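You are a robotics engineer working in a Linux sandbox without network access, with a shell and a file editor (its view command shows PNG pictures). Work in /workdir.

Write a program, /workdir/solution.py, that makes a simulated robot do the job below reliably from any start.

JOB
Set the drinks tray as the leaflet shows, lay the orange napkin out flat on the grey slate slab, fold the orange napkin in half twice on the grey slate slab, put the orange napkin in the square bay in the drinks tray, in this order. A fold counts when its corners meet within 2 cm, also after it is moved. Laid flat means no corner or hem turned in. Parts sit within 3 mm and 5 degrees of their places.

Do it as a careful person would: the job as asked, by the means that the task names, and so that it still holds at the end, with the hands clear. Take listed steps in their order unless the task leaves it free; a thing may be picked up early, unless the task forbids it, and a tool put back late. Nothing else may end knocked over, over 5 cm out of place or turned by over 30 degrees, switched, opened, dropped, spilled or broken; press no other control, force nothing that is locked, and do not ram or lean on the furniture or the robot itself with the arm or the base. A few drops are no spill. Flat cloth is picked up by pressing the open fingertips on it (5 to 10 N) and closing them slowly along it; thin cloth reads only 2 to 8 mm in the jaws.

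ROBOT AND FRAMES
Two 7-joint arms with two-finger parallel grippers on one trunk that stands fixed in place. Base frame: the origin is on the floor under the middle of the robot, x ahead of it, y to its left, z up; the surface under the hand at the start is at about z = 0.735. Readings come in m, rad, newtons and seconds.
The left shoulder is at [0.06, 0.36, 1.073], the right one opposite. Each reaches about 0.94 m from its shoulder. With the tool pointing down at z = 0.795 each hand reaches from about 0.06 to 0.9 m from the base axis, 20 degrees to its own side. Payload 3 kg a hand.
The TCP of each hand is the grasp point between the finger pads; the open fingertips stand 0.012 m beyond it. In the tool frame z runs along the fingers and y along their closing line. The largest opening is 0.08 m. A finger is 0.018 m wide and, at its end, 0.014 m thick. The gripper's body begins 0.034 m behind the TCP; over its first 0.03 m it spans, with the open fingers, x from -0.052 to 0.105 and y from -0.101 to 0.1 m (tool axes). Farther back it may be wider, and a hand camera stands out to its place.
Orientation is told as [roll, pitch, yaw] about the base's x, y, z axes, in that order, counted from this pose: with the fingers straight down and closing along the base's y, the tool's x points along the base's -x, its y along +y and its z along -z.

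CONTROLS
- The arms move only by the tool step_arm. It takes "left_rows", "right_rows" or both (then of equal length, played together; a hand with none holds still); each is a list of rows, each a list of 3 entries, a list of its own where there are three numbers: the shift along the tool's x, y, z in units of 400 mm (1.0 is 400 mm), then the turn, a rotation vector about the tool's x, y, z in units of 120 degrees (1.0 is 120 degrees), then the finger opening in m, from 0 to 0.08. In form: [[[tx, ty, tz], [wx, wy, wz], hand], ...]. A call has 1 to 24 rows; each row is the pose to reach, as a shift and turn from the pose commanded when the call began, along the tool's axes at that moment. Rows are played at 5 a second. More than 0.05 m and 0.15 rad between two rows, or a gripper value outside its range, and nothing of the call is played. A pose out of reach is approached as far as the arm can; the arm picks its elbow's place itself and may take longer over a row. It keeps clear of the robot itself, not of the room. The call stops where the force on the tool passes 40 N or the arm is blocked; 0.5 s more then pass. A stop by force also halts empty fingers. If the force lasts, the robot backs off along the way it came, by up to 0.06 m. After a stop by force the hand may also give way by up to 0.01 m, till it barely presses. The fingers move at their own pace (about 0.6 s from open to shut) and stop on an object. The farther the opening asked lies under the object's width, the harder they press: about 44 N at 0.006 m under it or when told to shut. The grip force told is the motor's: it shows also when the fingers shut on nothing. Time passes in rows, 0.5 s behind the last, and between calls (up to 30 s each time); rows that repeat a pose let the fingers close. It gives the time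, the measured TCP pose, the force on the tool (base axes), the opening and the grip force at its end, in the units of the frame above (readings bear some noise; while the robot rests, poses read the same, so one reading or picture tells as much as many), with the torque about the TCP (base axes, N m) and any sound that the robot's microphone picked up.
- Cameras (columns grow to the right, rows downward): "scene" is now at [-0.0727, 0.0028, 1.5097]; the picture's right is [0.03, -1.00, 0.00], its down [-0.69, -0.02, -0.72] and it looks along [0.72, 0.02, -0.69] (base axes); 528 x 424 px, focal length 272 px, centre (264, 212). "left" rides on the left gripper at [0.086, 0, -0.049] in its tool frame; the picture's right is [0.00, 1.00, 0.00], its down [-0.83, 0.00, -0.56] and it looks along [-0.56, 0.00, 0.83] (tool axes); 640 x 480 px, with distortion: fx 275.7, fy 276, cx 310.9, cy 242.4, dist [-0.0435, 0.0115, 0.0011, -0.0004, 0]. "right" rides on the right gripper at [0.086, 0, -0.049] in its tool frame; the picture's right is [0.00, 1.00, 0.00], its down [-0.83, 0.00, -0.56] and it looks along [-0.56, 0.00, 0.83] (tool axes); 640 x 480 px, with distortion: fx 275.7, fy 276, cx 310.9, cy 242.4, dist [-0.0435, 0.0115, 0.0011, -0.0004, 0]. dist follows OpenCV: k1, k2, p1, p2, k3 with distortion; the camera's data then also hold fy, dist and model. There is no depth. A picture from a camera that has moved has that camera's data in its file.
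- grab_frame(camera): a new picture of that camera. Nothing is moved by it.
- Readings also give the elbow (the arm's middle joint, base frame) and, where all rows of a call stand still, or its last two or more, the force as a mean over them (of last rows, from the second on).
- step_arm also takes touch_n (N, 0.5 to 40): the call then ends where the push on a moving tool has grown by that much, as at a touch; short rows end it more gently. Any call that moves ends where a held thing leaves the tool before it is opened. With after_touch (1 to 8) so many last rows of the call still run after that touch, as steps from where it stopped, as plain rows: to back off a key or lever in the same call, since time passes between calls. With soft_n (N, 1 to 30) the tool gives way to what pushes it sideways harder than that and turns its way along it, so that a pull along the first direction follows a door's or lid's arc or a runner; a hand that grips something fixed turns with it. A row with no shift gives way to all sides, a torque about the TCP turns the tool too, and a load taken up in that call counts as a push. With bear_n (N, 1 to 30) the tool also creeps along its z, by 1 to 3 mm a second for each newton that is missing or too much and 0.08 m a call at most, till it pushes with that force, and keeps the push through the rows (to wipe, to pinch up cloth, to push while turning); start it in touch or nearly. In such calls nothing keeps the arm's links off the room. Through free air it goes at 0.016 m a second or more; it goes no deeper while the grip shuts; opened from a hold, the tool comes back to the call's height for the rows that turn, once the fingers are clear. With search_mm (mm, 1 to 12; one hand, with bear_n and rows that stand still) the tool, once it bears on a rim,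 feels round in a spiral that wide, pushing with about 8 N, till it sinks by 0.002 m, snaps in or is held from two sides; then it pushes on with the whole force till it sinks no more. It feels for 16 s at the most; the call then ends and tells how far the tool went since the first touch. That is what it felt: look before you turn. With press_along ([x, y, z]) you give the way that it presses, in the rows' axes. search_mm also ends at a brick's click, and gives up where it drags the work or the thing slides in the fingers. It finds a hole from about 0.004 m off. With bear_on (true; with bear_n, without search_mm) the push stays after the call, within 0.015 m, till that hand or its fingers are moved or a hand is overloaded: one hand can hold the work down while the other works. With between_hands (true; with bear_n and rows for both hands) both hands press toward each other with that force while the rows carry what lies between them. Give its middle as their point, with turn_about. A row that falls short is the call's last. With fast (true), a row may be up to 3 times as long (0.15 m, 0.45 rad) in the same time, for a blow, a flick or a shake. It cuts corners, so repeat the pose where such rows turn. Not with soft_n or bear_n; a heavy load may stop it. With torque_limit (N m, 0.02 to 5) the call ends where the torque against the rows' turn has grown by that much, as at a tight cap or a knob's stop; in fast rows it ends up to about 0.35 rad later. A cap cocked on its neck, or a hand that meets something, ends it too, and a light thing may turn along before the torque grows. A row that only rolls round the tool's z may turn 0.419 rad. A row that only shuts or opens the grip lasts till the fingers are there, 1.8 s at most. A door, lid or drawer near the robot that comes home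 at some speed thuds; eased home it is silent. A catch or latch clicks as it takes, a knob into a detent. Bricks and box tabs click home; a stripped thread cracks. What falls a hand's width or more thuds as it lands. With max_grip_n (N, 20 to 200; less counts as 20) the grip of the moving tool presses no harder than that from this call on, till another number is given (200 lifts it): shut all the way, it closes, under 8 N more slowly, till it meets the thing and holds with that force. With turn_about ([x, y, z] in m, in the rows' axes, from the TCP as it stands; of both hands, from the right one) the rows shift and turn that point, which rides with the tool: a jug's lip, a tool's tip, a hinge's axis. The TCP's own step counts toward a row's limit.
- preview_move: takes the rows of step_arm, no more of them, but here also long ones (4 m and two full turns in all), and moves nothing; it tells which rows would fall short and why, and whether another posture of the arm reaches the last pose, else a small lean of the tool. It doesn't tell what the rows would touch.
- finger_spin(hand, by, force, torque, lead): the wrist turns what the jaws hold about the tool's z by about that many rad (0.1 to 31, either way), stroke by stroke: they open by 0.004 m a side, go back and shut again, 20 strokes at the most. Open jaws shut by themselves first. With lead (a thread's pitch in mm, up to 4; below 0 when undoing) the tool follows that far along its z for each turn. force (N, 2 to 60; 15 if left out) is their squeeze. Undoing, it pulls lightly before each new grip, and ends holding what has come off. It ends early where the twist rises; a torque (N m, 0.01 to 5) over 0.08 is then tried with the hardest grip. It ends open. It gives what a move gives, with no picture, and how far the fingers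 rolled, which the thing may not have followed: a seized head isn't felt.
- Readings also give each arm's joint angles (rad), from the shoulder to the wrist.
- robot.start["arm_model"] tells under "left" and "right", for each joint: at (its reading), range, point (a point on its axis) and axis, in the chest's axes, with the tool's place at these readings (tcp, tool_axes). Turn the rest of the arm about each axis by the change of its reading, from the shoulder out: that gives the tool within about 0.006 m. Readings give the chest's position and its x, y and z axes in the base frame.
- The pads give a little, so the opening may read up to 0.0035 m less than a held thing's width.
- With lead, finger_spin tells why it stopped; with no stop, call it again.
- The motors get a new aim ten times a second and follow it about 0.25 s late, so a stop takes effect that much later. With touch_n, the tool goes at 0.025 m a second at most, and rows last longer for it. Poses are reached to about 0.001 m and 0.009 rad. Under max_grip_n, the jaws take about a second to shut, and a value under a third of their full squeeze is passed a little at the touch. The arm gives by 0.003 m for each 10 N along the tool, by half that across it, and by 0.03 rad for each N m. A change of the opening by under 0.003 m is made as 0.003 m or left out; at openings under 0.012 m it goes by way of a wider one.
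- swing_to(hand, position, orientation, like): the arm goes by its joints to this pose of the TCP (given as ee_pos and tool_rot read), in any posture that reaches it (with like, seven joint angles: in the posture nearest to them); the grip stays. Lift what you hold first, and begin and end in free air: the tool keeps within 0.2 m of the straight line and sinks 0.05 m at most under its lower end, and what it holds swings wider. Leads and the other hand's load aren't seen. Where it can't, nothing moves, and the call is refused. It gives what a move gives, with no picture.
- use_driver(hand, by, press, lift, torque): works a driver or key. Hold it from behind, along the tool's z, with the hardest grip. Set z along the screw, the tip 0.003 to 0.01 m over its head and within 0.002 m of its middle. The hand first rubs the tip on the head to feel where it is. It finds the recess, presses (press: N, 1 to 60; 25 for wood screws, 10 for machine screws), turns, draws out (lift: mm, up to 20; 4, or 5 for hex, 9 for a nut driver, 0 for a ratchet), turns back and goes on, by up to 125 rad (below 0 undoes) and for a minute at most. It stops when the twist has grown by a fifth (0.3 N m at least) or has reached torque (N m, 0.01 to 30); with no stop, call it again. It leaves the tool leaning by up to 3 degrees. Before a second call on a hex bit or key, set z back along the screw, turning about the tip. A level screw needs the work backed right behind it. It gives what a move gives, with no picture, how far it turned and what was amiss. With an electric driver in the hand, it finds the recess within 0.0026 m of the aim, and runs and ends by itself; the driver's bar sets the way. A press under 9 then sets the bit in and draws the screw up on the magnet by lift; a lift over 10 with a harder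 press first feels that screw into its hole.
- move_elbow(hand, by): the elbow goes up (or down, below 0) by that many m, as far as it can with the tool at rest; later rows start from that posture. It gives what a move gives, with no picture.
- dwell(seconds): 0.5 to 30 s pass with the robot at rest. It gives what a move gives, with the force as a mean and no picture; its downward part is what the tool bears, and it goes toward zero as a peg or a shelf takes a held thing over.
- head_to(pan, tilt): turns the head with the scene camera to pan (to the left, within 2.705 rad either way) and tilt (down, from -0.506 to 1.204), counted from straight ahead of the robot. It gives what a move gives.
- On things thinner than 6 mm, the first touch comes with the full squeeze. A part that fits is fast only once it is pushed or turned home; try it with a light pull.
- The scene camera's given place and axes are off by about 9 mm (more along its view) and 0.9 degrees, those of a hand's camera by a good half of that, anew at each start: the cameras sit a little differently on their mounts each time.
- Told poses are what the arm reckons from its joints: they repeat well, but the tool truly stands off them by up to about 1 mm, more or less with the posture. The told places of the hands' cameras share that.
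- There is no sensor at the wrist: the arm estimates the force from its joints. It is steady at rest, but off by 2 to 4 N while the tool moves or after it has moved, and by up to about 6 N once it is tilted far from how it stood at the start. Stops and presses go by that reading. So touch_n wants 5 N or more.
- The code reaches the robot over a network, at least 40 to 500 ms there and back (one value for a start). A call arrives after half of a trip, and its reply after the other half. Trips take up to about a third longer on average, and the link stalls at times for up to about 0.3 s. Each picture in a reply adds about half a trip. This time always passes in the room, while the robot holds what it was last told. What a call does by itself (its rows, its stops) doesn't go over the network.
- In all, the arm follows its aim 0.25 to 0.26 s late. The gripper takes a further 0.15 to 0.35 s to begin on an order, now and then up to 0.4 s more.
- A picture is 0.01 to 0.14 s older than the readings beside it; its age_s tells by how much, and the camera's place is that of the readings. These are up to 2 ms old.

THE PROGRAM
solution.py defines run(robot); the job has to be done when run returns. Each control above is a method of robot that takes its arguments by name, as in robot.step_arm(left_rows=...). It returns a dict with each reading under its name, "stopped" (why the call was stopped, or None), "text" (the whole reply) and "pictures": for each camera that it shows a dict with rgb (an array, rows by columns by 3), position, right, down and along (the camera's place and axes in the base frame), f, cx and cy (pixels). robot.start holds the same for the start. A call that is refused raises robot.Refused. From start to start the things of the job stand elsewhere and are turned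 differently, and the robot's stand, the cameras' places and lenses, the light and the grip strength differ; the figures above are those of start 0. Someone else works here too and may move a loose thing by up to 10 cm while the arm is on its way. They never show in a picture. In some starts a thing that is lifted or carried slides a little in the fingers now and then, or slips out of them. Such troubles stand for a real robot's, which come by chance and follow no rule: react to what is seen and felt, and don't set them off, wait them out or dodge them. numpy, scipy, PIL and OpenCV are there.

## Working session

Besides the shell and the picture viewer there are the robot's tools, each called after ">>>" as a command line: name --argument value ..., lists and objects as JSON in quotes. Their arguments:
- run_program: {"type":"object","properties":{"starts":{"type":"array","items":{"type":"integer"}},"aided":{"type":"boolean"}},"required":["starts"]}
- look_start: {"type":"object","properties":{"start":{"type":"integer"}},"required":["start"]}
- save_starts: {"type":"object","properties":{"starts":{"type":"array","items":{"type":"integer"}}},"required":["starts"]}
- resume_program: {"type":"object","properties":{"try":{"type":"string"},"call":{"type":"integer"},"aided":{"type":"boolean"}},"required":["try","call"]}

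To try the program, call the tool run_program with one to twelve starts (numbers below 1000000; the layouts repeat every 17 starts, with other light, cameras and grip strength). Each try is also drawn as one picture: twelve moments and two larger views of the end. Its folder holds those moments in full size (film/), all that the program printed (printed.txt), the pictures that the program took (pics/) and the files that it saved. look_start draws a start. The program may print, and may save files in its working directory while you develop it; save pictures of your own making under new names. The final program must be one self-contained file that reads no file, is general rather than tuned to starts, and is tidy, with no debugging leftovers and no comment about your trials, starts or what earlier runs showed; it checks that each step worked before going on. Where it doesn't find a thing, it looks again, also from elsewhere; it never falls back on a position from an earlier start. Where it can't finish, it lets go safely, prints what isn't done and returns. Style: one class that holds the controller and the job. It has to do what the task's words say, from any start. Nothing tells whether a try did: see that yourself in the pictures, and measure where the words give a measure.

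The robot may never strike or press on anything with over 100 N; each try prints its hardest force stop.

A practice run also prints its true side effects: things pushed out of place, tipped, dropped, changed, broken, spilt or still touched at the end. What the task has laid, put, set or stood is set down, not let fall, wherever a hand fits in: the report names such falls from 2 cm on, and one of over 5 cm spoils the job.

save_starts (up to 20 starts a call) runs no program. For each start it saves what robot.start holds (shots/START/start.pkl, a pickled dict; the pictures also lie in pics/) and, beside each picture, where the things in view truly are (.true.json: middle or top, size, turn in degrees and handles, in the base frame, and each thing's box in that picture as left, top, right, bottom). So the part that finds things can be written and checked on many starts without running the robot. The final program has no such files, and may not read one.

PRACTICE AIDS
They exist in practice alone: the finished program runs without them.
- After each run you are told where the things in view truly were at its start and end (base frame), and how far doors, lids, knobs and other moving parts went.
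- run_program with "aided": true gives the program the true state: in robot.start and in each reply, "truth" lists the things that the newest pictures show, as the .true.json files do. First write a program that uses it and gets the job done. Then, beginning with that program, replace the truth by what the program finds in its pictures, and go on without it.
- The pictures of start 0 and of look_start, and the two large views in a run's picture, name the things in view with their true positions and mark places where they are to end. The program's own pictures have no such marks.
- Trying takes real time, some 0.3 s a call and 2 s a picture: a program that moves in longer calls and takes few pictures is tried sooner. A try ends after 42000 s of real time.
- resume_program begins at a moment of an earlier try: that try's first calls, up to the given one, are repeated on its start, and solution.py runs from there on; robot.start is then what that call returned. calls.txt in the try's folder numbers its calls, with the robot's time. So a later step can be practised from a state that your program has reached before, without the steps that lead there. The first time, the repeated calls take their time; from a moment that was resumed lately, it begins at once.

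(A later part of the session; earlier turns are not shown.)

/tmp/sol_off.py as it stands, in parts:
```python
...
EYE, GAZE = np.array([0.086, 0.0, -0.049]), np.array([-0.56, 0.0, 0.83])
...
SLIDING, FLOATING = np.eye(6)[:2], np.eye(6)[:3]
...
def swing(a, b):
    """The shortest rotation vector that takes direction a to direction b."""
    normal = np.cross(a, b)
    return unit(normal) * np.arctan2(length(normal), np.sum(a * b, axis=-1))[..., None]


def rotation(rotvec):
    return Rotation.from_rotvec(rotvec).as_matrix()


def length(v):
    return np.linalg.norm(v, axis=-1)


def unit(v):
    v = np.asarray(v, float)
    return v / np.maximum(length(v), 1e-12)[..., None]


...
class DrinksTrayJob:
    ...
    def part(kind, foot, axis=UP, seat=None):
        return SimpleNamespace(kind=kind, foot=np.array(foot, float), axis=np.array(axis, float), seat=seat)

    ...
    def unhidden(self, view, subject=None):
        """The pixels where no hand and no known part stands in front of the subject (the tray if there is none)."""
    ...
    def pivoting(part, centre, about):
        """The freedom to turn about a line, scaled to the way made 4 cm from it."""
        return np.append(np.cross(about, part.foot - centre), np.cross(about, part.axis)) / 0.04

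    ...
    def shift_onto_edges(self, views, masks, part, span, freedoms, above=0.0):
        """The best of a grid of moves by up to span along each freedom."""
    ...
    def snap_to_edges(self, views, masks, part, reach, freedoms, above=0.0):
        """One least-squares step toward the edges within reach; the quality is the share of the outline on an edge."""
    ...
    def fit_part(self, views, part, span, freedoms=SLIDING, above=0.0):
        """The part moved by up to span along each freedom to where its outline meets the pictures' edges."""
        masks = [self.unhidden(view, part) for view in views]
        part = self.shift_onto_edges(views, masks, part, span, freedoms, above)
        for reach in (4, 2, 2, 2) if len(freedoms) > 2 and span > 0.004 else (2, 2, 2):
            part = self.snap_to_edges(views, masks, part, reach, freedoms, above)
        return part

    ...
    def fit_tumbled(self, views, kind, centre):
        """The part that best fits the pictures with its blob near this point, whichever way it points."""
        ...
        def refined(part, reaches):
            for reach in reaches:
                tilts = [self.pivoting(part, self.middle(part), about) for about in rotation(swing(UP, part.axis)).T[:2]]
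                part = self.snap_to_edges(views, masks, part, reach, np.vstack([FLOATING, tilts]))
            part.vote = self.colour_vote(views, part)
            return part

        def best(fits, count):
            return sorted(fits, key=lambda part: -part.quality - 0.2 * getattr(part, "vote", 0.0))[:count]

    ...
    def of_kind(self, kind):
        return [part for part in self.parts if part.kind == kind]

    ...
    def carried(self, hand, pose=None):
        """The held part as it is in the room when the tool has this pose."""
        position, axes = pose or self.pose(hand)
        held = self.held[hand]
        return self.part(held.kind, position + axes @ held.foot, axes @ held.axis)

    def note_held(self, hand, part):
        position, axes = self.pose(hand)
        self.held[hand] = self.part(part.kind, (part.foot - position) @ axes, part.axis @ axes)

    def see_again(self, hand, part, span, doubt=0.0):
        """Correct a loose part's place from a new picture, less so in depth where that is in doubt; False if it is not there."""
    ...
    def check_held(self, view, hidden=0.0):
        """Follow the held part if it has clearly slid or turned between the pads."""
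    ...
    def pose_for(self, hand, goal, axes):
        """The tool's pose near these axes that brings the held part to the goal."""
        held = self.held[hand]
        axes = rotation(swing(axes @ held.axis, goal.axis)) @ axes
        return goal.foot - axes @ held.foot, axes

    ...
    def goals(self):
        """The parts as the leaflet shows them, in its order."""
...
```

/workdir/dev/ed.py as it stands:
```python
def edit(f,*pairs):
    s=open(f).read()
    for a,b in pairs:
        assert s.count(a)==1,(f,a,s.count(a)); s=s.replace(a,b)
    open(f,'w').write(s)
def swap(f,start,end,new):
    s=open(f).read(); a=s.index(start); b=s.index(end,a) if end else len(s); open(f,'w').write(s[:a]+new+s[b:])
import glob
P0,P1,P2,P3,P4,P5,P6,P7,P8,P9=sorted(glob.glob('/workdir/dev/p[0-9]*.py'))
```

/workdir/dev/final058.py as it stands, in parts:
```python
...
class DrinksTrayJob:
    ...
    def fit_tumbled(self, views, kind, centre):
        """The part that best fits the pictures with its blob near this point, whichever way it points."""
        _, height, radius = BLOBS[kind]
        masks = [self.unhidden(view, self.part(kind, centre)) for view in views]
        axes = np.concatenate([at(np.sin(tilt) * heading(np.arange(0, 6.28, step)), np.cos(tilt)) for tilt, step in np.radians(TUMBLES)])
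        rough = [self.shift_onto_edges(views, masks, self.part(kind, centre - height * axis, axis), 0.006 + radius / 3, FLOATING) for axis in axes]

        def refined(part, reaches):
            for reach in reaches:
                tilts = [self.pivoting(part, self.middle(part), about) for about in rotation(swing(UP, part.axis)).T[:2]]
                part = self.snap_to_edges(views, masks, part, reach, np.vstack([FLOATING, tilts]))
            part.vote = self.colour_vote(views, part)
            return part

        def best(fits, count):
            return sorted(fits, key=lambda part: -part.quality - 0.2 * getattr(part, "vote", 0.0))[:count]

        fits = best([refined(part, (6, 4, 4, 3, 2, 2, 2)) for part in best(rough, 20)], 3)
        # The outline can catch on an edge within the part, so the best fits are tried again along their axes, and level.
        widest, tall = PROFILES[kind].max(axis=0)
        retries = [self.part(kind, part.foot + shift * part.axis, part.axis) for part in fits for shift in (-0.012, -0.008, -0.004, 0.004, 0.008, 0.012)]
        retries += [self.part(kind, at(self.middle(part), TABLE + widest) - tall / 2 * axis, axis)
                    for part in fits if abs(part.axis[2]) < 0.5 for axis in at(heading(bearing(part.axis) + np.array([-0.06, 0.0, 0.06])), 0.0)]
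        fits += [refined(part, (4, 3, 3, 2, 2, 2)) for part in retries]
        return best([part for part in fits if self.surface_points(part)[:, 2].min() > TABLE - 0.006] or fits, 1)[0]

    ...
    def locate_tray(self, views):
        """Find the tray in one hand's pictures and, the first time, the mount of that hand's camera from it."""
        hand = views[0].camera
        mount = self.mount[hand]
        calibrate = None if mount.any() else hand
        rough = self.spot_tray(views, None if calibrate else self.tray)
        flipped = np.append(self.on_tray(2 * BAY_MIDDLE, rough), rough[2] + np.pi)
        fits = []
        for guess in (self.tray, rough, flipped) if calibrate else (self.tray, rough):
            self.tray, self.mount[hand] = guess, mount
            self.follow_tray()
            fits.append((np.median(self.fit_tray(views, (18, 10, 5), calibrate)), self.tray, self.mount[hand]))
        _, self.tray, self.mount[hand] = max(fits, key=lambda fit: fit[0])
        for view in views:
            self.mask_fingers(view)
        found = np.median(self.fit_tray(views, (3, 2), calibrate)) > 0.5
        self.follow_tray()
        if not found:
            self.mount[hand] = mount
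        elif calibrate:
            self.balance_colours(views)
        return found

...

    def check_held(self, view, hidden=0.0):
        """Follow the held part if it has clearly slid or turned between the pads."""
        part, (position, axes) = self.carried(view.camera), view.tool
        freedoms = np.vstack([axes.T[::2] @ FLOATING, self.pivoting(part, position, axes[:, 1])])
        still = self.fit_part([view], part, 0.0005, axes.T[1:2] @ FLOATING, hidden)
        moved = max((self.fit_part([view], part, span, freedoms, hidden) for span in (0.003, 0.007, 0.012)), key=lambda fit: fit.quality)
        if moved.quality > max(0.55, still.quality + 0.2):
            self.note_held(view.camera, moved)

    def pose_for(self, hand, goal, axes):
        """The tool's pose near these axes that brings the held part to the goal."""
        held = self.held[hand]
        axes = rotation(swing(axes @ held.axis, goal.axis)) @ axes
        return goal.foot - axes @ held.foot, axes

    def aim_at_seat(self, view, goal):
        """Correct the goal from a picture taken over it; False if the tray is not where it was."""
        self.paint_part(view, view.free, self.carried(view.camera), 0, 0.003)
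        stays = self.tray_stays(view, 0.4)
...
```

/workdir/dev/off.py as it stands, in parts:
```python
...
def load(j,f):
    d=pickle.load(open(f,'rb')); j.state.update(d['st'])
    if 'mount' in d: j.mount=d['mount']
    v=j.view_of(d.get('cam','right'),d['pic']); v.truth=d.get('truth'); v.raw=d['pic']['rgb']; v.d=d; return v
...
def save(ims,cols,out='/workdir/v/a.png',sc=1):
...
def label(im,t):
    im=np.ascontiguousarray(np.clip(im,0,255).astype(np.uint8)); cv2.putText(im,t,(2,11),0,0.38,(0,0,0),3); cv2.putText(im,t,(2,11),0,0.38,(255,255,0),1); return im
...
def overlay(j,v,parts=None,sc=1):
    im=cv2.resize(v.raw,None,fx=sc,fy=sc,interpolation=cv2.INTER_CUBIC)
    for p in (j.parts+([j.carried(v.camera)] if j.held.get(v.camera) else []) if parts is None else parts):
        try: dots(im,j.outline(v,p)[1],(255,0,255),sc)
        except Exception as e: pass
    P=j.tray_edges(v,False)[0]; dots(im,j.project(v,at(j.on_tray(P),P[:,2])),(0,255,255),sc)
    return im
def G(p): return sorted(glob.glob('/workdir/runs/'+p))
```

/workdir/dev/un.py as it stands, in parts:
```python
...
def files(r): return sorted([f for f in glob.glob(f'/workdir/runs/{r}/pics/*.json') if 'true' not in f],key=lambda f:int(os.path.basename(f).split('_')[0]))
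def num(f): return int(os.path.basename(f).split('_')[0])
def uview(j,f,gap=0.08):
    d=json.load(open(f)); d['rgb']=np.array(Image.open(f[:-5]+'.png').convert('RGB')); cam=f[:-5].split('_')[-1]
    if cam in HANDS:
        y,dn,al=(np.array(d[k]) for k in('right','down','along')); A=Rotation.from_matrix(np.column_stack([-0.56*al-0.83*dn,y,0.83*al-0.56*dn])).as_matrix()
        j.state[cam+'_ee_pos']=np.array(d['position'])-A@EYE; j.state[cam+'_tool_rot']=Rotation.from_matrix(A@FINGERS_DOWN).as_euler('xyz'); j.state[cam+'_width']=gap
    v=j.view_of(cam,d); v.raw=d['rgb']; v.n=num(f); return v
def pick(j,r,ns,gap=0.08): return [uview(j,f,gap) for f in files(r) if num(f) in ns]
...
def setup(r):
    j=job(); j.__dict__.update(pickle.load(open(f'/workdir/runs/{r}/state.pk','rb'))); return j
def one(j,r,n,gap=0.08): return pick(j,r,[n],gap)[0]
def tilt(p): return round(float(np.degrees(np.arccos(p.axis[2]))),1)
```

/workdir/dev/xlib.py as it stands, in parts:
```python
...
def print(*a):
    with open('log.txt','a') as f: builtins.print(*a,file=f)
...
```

View /workdir/v/a.png

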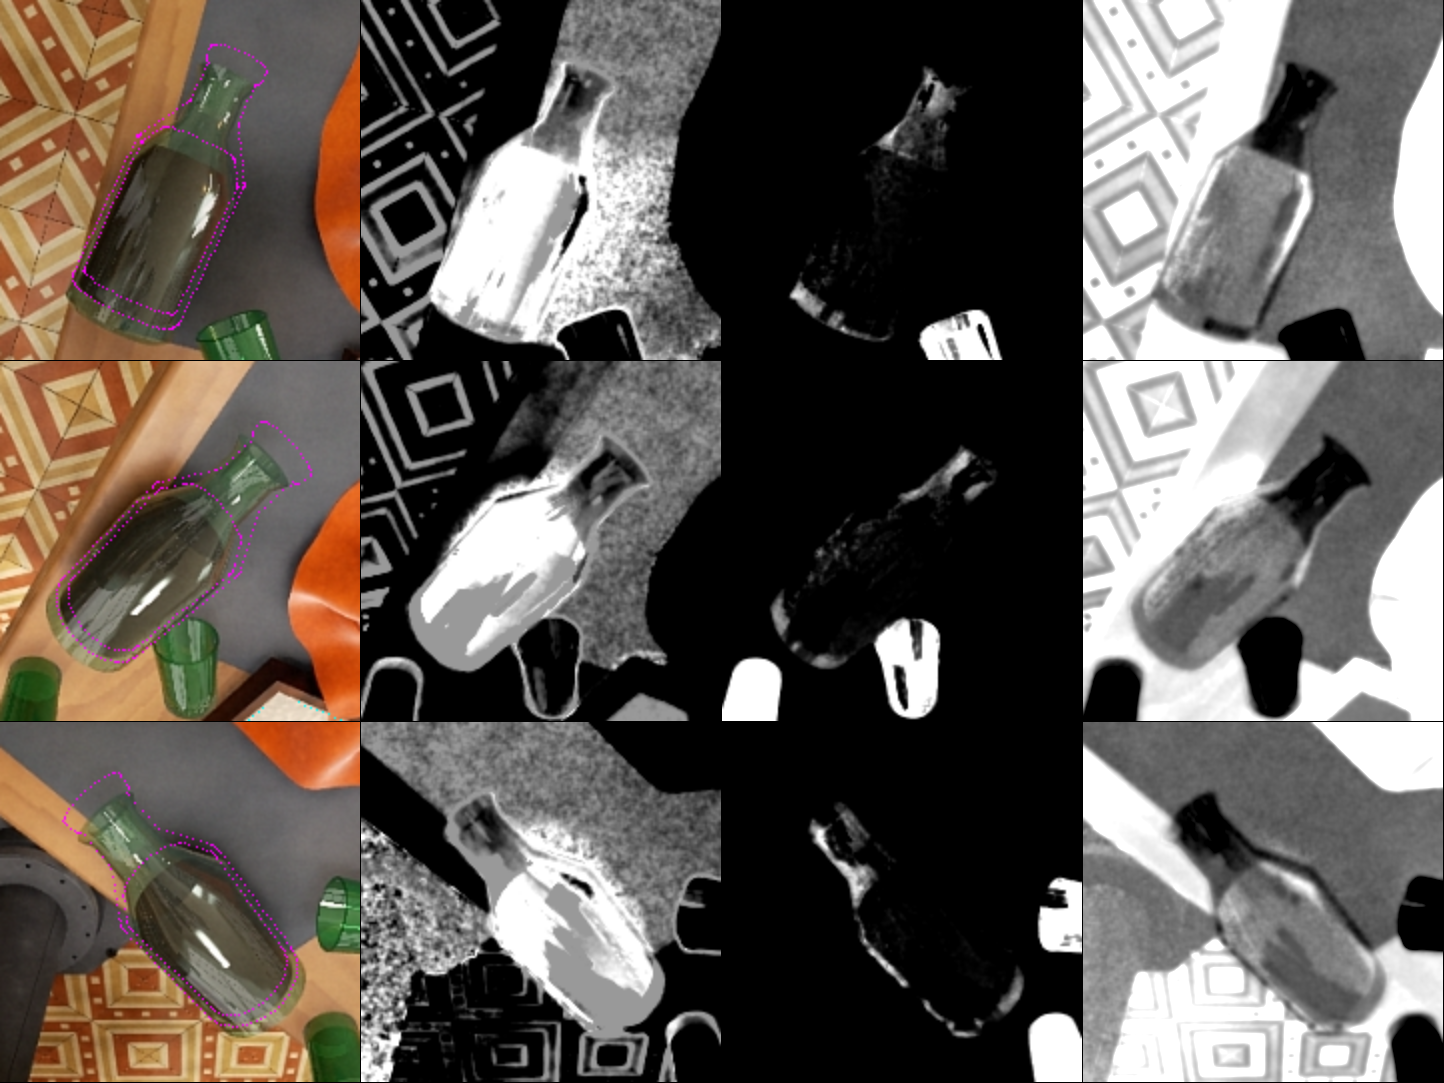

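```bash
cd /workdir; python3 - <<'E'
exec(open('/workdir/dev/ed.py').read())
edit(P4,('''        rough = [self.shift_onto_edges(views, masks, self.part(kind, centre - height * axis, axis), 0.006 + radius / 3, FLOATING) for axis in axes]
''',''),
('''        fits = best([refined(part, (6, 4, 4, 3, 2, 2, 2)) for part in best(rough, 20)], 3)
''','''        fits = []
        for _ in range(2):
            rough = [self.shift_onto_edges(views, masks, self.part(kind, centre - height * axis, axis), 0.006 + radius / 3, FLOATING) for axis in axes]
            fits = best(fits + [refined(part, (6, 4, 4, 3, 2, 2, 2)) for part in best(rough, 20)], 3)
            centre = fits[0].foot + height * fits[0].axis
'''))
E
nproc; cat > dev/t_tum.py <<'E'
exec(open('/workdir/dev/un.py').read())
import time,multiprocessing as mp
cv2.setNumThreads(1)
def sets(r,lo,near):
    j=setup(r); G=[]
    for f in files(r):
        if num(f)>lo and 'scene' not in f:
            v=uview(j,f); G.append((v.n,v.tool[0]+v.tool[1]@(EYE+0.25*GAZE)))
    out=[];k=0
    while k<len(G)-2:
        P=np.array([g[1] for g in G[k:k+3]])
        if np.ptp(P,axis=0).max()<0.008:
            if length(P.mean(0)[:2]-near)<0.035: out.append((r,[g[0] for g in G[k:k+3]],P.mean(0)))
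            k+=3
        else: k+=1
    return out
def work(a):
    r,ns,c=a; j=setup(r)
    P=pickle.load(open('/tmp/p199.pk','rb')) if '199' in r else pickle.load(open('/tmp/p178.pk','rb'))[0]
    j.parts=[p for p in P if p.kind!='decanter']; t=time.time()
    p=j.fit_tumbled(pick(j,r,ns),'decanter',c); return f'{r} {ns} {c.round(3)} -> {p.foot} {p.axis.round(2)} q {p.quality:.2f} v {p.vote:.2f} {time.time()-t:.0f}s'
S=sets('058_start199',100,(.543,.1))+sets('058_start199',500,(.736,.21))+sets('052_start178',90,(.868,-.19))[:3]+sets('052_start178',90,(.93,-.06))
with mp.Pool(4) as p:
    for l in p.map(work,S): print(l)
E
OMP_NUM_THREADS=1 python3 dev/t_tum.py 2>&1 | cut -c1-200
```

```text
2
058_start199 [131, 133, 136] [0.546 0.117 0.774] -> [0.5371 0.0553 0.7621] [0.17 0.99 0.01] q 0.81 v 0.84 37s
058_start199 [184, 186, 188] [0.546 0.12  0.774] -> [0.5371 0.0553 0.7622] [0.17 0.99 0.01] q 0.80 v 0.83 36s
058_start199 [235, 238, 240] [0.546 0.117 0.774] -> [0.5372 0.0554 0.7621] [0.17 0.99 0.01] q 0.80 v 0.84 37s
058_start199 [288, 290, 292] [0.538 0.078 0.773] -> [0.5387 0.055  0.762 ] [0.15 0.99 0.01] q 0.80 v 0.88 38s
058_start199 [337, 339, 341] [0.546 0.117 0.774] -> [0.537  0.0554 0.7617] [0.17 0.99 0.01] q 0.81 v 0.84 38s
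058_start199 [394, 396, 398] [0.538 0.078 0.775] -> [0.5379 0.0553 0.7622] [0.16 0.99 0.  ] q 0.78 v 0.86 39s
058_start199 [444, 446, 448] [0.535 0.081 0.763] -> [0.538  0.0551 0.7615] [0.16 0.99 0.01] q 0.79 v 0.86 40s
058_start199 [495, 497, 500] [0.537 0.078 0.774] -> [0.538  0.0553 0.7619] [0.16 0.99 0.01] q 0.78 v 0.88 39s
058_start199 [599, 601, 603] [0.723 0.207 0.763] -> [0.694  0.1623 0.7624] [0.65 0.76 0.01] q 0.70 v 0.65 37s
052_start178 [97, 99, 101] [ 0.868 -0.192  0.784] -> [ 0.8598 -0.254   0.7592] [0.2  0.91 0.36] q 0.73 v 0.85 39s
052_start178 [156, 159, 161] [ 0.868 -0.192  0.785] -> [ 0.8596 -0.2542  0.7591] [0.2  0.91 0.36] q 0.72 v 0.83 39s
052_start178 [207, 209, 211] [ 0.868 -0.192  0.785] -> [ 0.8597 -0.2539  0.7593] [0.2  0.91 0.36] q 0.71 v 0.84 39s
052_start178 [403, 405, 407] [ 0.933 -0.062  0.762] -> [ 0.9252 -0.1242  0.7612] [0.08 1.   0.  ] q 0.65 v 0.95 21s
```

```bash
cd /workdir; python3 - <<'E'
exec(open('/workdir/dev/ed.py').read())
swap(P6,"    def check_held(","    def pose_for(",'''    def check_held(self, view, hidden=0.0):
        """Follow the held part if it has clearly slid or turned between the pads."""
        part, (position, axes) = self.carried(view.camera), view.tool
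        sliding, masks = axes.T[::2] @ FLOATING, [self.unhidden(view, part)]
        still = self.fit_part([view], part, 0.0005, axes.T[1:2] @ FLOATING, hidden)
        if still.quality > 0.75:
            return
        guesses = [self.part(part.kind, position + turn @ (still.foot - position - slide * part.axis), turn @ part.axis)
                   for turn in rotation(np.radians(np.arange(-48, 49, 4))[:, None] * axes[:, 1]) for slide in np.arange(-0.016, 0.033, 0.008)]
        guesses = [self.shift_onto_edges([view], masks, guess, 0.005, sliding, hidden) for guess in guesses]
        fits = [self.fit_part([view], guess, 0.002, np.vstack([sliding, self.pivoting(guess, position, axes[:, 1])]), hidden)
                for guess in sorted(guesses, key=lambda guess: -guess.quality)[:25]]
        moved = max(fits, key=lambda fit: fit.quality)
        if moved.quality > max(0.55, still.quality + 0.15):
            self.note_held(view.camera, moved)
        self.dbg = still, sorted(fits, key=lambda fit: -fit.quality)

''')
E
cat > dev/t_held.py <<'E'
exec(open('/workdir/dev/un.py').read())
import time
def trace(r,hand,part,j,seq,gap,ims,box):
    for n,span,doubt in seq[0]:
        v=one(j,r,n,gap+(0.016 if doubt<0.7 else 0)); j.look=lambda h:v; j.see_again(hand,part,span,doubt)
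    j.note_held(hand,part); h0=j.held[hand]
    for n,hid in seq[1]:
        v=one(j,r,n,gap); b=j.carried(hand); t=time.time(); j.dbg=None
        j.check_held(v,hid); c=j.carried(hand); h=j.held[hand]
        def d(p):
            P,A=v.tool; f=(p.foot-P)@A; a=p.axis@A; return f'{p.quality:.2f}:({1e3*(f[0]-h0.foot[0]):.0f},{1e3*(f[2]-h0.foot[2]):.0f},{np.degrees(swing(h0.axis,a)[1]):.0f})'
        print(n,'foot',c.foot,tilt(c),f'{time.time()-t:.0f}s',*([d(j.dbg[0]),'|']+[d(p) for p in j.dbg[1][:12:2]] if j.dbg else []))
        ims.append(label(cv2.resize(overlay(j,v,[c])[box],(330,420)),str(n)))
ims=[]
r='058_start199'; j=setup(r); part=j.of_kind('decanter')[0]; j.parts.remove(part)
trace(r,'right',part,j,([(45,.007,0),(48,.004,.6),(52,.003,.8)],[(56,0),(62,.013),(64,0),(70,.013),(72,0),(78,.013),(80,0)]),.027,ims,np.s_[70:420,190:465])
r='058_start200'; j=setup(r)
part=[p for p in j.parts if abs(p.foot[1]-0.0085)<0.002][0]
j.parts=[p for p in j.parts if p.kind=='glass' and p is not part and abs(p.foot[1]+0.1365)>0.002]+j.goals()[:4]
trace(r,'left',part,j,([(203,.007,0),(206,.004,.6),(209,.003,.8)],[(212,0),(218,.013),(220,0),(225,.013),(231,0),(236,0),(241,0)]),.036,ims,np.s_[170:440,220:432])
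save(ims[:5]+ims[6:7]+ims[7:13],6,sc=0.85)
E
OMP_NUM_THREADS=1 python3 dev/t_held.py 2>&1 | cut -c1-250
```

```text
56 foot [ 0.7993 -0.1674  0.7764] 0.3 2s 0.24:(-0,0,0) | 0.41:(10,27,9) 0.39:(8,31,9) 0.38:(-69,3,-23) 0.37:(17,27,11) 0.35:(8,31,6) 0.34:(58,17,26)
62 foot [ 0.8002 -0.1644  0.7716] 1.2 2s 0.25:(-0,-0,0) | 0.48:(89,5,44) 0.47:(16,26,9) 0.46:(89,5,45) 0.46:(0,31,7) 0.44:(90,-1,48) 0.44:(91,2,47)
64 foot [ 0.7982 -0.1664  0.7723] 0.5 2s 0.23:(0,0,-0) | 0.42:(-63,-4,-25) 0.39:(27,22,17) 0.39:(14,31,11) 0.38:(14,32,13) 0.38:(26,21,16) 0.36:(22,29,16)
70 foot [ 0.8059 -0.1694  0.7654] 1.8 2s 0.24:(0,-0,-0) | 0.44:(95,-2,47) 0.42:(95,-2,47) 0.40:(-63,-4,-24) 0.39:(97,-1,49) 0.38:(-18,23,-5) 0.38:(-6,25,4)
72 foot [ 0.7989 -0.1686  0.7721] 0.7 2s 0.25:(-0,0,0) | 0.45:(44,20,25) 0.44:(23,25,10) 0.43:(25,23,12) 0.43:(44,21,26) 0.40:(24,27,15) 0.40:(35,24,21)
78 foot [ 0.8022 -0.1642  0.7561] 1.1 2s 0.19:(-0,0,0) | 0.49:(0,32,5) 0.46:(1,28,3) 0.44:(72,9,34) 0.42:(67,7,38) 0.42:(18,28,14) 0.41:(15,26,10)
80 foot [0.5485 0.1305 0.7691] 0.2 2s 0.25:(0,-0,0) | 0.48:(48,45,25) 0.45:(47,45,24) 0.42:(48,38,24) 0.39:(52,18,29) 0.37:(47,38,21) 0.37:(51,18,28)
212 foot [0.8573 0.007  0.7795] 2.0 2s 0.66:(0,0,0) | 0.81:(0,-2,-2) 0.78:(1,-1,1) 0.78:(0,-2,-2) 0.76:(1,-2,0) 0.65:(-2,1,-8) 0.59:(1,-1,3)
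218 foot [0.8535 0.0073 0.7579] 4.0 1s 0.34:(0,-2,-2) | 0.70:(3,-5,2) 0.69:(2,-5,2) 0.66:(2,-5,2) 0.62:(-2,-3,-10) 0.60:(-2,-3,-10) 0.59:(-2,-3,-10)
220 foot [0.8536 0.0065 0.7795] 6.4 2s 0.47:(3,-5,2) | 0.67:(6,-6,4) 0.67:(6,-6,4) 0.63:(6,-6,4) 0.62:(7,-5,9) 0.61:(7,-5,8) 0.60:(6,-5,7)
225 foot [0.8506 0.008  0.7648] 6.9 1s 0.62:(6,-6,4) | 0.64:(4,-6,1) 0.62:(4,-5,2) 0.61:(4,-5,2) 0.59:(-5,-15,-14) 0.58:(-5,-15,-12) 0.57:(-1,-3,-11)
231 foot [0.5866 0.0757 0.7685] 15.5 2s 0.72:(6,-6,4) | 0.75:(7,-6,6) 0.74:(7,-6,7) 0.73:(7,-6,6) 0.73:(7,-6,6) 0.61:(0,-4,-8) 0.59:(3,-1,-1)
236 foot [0.5872 0.0749 0.7689] 15.3 2s 0.70:(6,-6,4) | 0.76:(7,-6,6) 0.74:(7,-6,7) 0.72:(7,-6,6) 0.64:(8,-6,10) 0.61:(8,-6,12) 0.56:(0,-4,-7)
241 foot [0.5874 0.0754 0.7696] 15.6 2s 0.63:(6,-6,4) | 0.73:(7,-6,6) 0.71:(7,-6,6) 0.70:(7,-6,7) 0.62:(8,-6,10) 0.54:(-6,-15,-13) 0.54:(-7,-14,-15)
```

View /workdir/v/a.png

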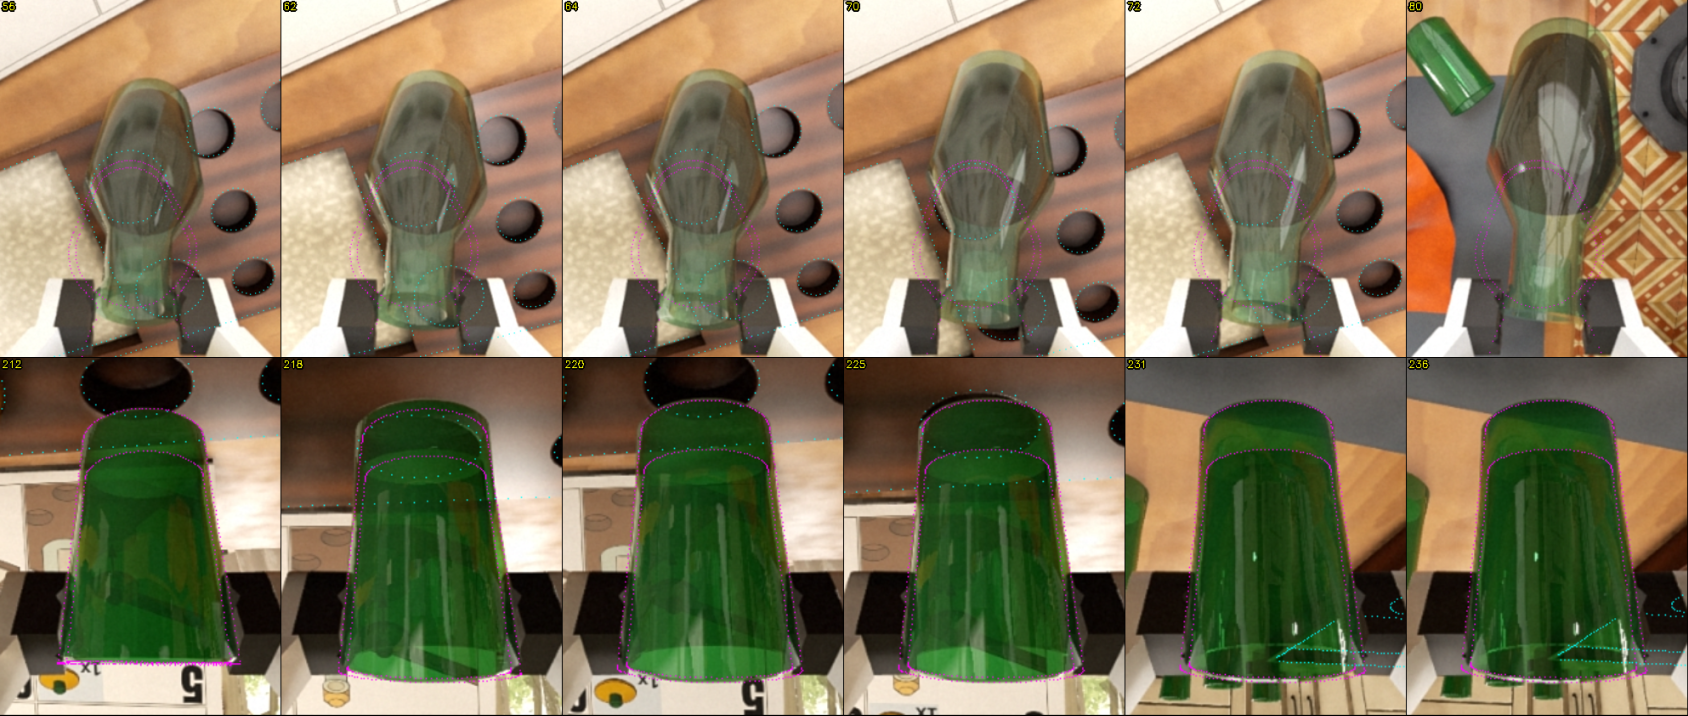

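```bash
cd /workdir; python3 - <<'E'
exec(open('/workdir/dev/ed.py').read())
swap(P6,"    def check_held(","    def pose_for(",'''    def check_held(self, view, hidden=0.0):
        """Follow the held part if it has clearly slid or turned between the pads; False if it is not clear how it hangs."""
        part, (position, axes) = self.carried(view.camera), view.tool
        sliding, masks = axes.T[::2] @ FLOATING, [self.unhidden(view, part)]
        still = self.fit_part([view], part, 0.0005, axes.T[1:2] @ FLOATING, hidden)
        self.dbg = still, []
        if still.quality > 0.7:
            return True
        pivots = np.array([axes[:, 1], unit(np.cross(axes[:, 1], part.axis))])
        turns = rotation(np.radians(list(itertools.product(range(-48, 49, 4), (-5, 0, 5)))) @ pivots)
        guesses = [self.part(part.kind, position + turn @ (still.foot - position - slide * part.axis), turn @ part.axis)
                   for turn in turns for slide in np.arange(-0.016, 0.033, 0.008)]
        guesses = [self.shift_onto_edges([view], masks, guess, 0.005, sliding, hidden) for guess in guesses]
        fits = [self.fit_part([view], guess, 0.002, np.vstack([sliding, self.pivoting(guess, position, pivots[0])]), hidden)
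                for guess in sorted(guesses, key=lambda guess: -guess.quality)[:40]]
        for reach in (4, 3, 2, 2):
            fits = [self.snap_to_edges([view], masks, fit, reach, np.vstack([sliding, *(self.pivoting(fit, position, p) for p in pivots)]), hidden)
                    for fit in fits]
        moved = max(fits, key=lambda fit: fit.quality)
        self.dbg = still, sorted(fits, key=lambda fit: -fit.quality)
        if moved.quality > max(0.55, still.quality + 0.2):
            self.note_held(view.camera, moved)
        return max(still.quality + 0.2, moved.quality) > 0.55

''')
E
sed -i 's/{np.degrees(swing(h0.axis,a)\[1\]):.0f})/{np.degrees(swing(h0.axis,a)[1]):.0f},{np.degrees(np.arcsin(a[1])):.0f})/' dev/t_held.py; OMP_NUM_THREADS=1 python3 dev/t_held.py 2>&1 | cut -c1-250
```

```text
56 foot [ 0.8463 -0.1993  0.7682] 25.8 6s 0.24:(-0,0,0,0) | 0.85:(50,26,25,-5) 0.81:(50,26,26,-5) 0.70:(49,27,24,-5) 0.66:(52,19,28,-5) 0.66:(52,19,27,-5) 0.65:(48,33,24,-5)
62 foot [ 0.8543 -0.1945  0.7701] 29.9 6s 0.61:(50,26,25,-5) | 0.89:(56,23,28,-5) 0.88:(56,23,28,-5) 0.85:(58,23,30,-5) 0.84:(58,23,30,-5) 0.72:(53,25,27,-5) 0.68:(52,27,27,-5)
64 foot [ 0.8501 -0.1999  0.7691] 28.3 0s 0.83:(56,23,28,-5) |
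70 foot [ 0.8696 -0.2041  0.7724] 36.7 6s 0.48:(56,23,28,-5) | 0.80:(69,19,35,-5) 0.73:(69,19,34,-5) 0.70:(71,18,35,-5) 0.69:(72,18,36,-5) 0.66:(60,23,28,-5) 0.63:(64,22,31,-5)
72 foot [ 0.8601 -0.2079  0.7762] 34.3 7s 0.66:(69,19,35,-5) | 0.68:(69,19,35,-5) 0.67:(69,19,35,-5) 0.66:(69,20,36,-5) 0.64:(68,22,36,-5) 0.60:(58,28,25,-5) 0.57:(70,12,38,-5)
78 foot [ 0.8639 -0.2024  0.7622] 36.0 6s 0.49:(69,19,35,-5) | 0.69:(91,10,46,-5) 0.66:(90,11,45,-5) 0.66:(90,10,45,-5) 0.65:(79,17,37,-5) 0.63:(87,13,43,-5) 0.58:(55,29,28,-5)
80 foot [0.5356 0.0456 0.7841] 41.5 7s 0.43:(69,19,35,-5) | 0.79:(85,14,41,-5) 0.71:(85,14,42,-5) 0.62:(77,19,37,-5) 0.59:(86,15,40,-5) 0.56:(78,18,36,-5) 0.54:(91,27,43,-5)
212 foot [0.8586 0.007  0.7778] 0.0 5s 0.66:(0,0,0,-0) | 0.86:(1,-1,1,-0) 0.78:(1,-1,0,-0) 0.78:(0,-2,-2,-0) 0.74:(1,-2,-0,-0) 0.74:(1,-1,0,-0) 0.72:(1,-2,-1,-0)
218 foot [0.8578 0.0073 0.7548] 2.0 3s 0.43:(0,0,0,-0) | 0.61:(1,-4,2,0) 0.60:(1,-4,2,0) 0.60:(1,-4,2,0) 0.56:(-5,-2,-10,-0) 0.54:(-5,-2,-10,-0) 0.53:(-11,1,-15,-4)
220 foot [0.8531 0.0069 0.78  ] 3.7 5s 0.36:(0,0,-0,-0) | 0.58:(6,-6,1,1) 0.54:(-5,-10,-8,-0) 0.54:(8,-7,7,4) 0.53:(8,-7,7,4) 0.53:(11,-8,15,4) 0.52:(8,-7,7,-0)
225 foot [0.8501 0.0084 0.7654] 4.2 4s 0.60:(6,-6,1,1) | 0.62:(1,-4,3,1) 0.62:(1,-4,3,1) 0.61:(-8,-14,-12,0) 0.60:(-6,-14,-6,1) 0.58:(7,-7,3,1) 0.54:(-5,-2,-10,0)
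231 foot [0.586  0.0764 0.7683] 18.3 5s 0.51:(6,-6,1,1) | 0.72:(7,-6,7,1) 0.69:(7,-6,6,1) 0.68:(7,-6,6,1) 0.64:(6,-6,4,1) 0.61:(3,-1,-0,1) 0.56:(2,-5,-10,1)
236 foot [0.5865 0.0757 0.7686] 18.1 0s 0.71:(7,-6,7,1) |
241 foot [0.5868 0.0762 0.7693] 18.3 5s 0.68:(7,-6,7,1) | 0.76:(7,-5,7,1) 0.75:(7,-5,8,1) 0.70:(7,-6,7,1) 0.70:(7,-6,7,1) 0.70:(7,-6,7,1) 0.69:(7,-6,7,1)
```

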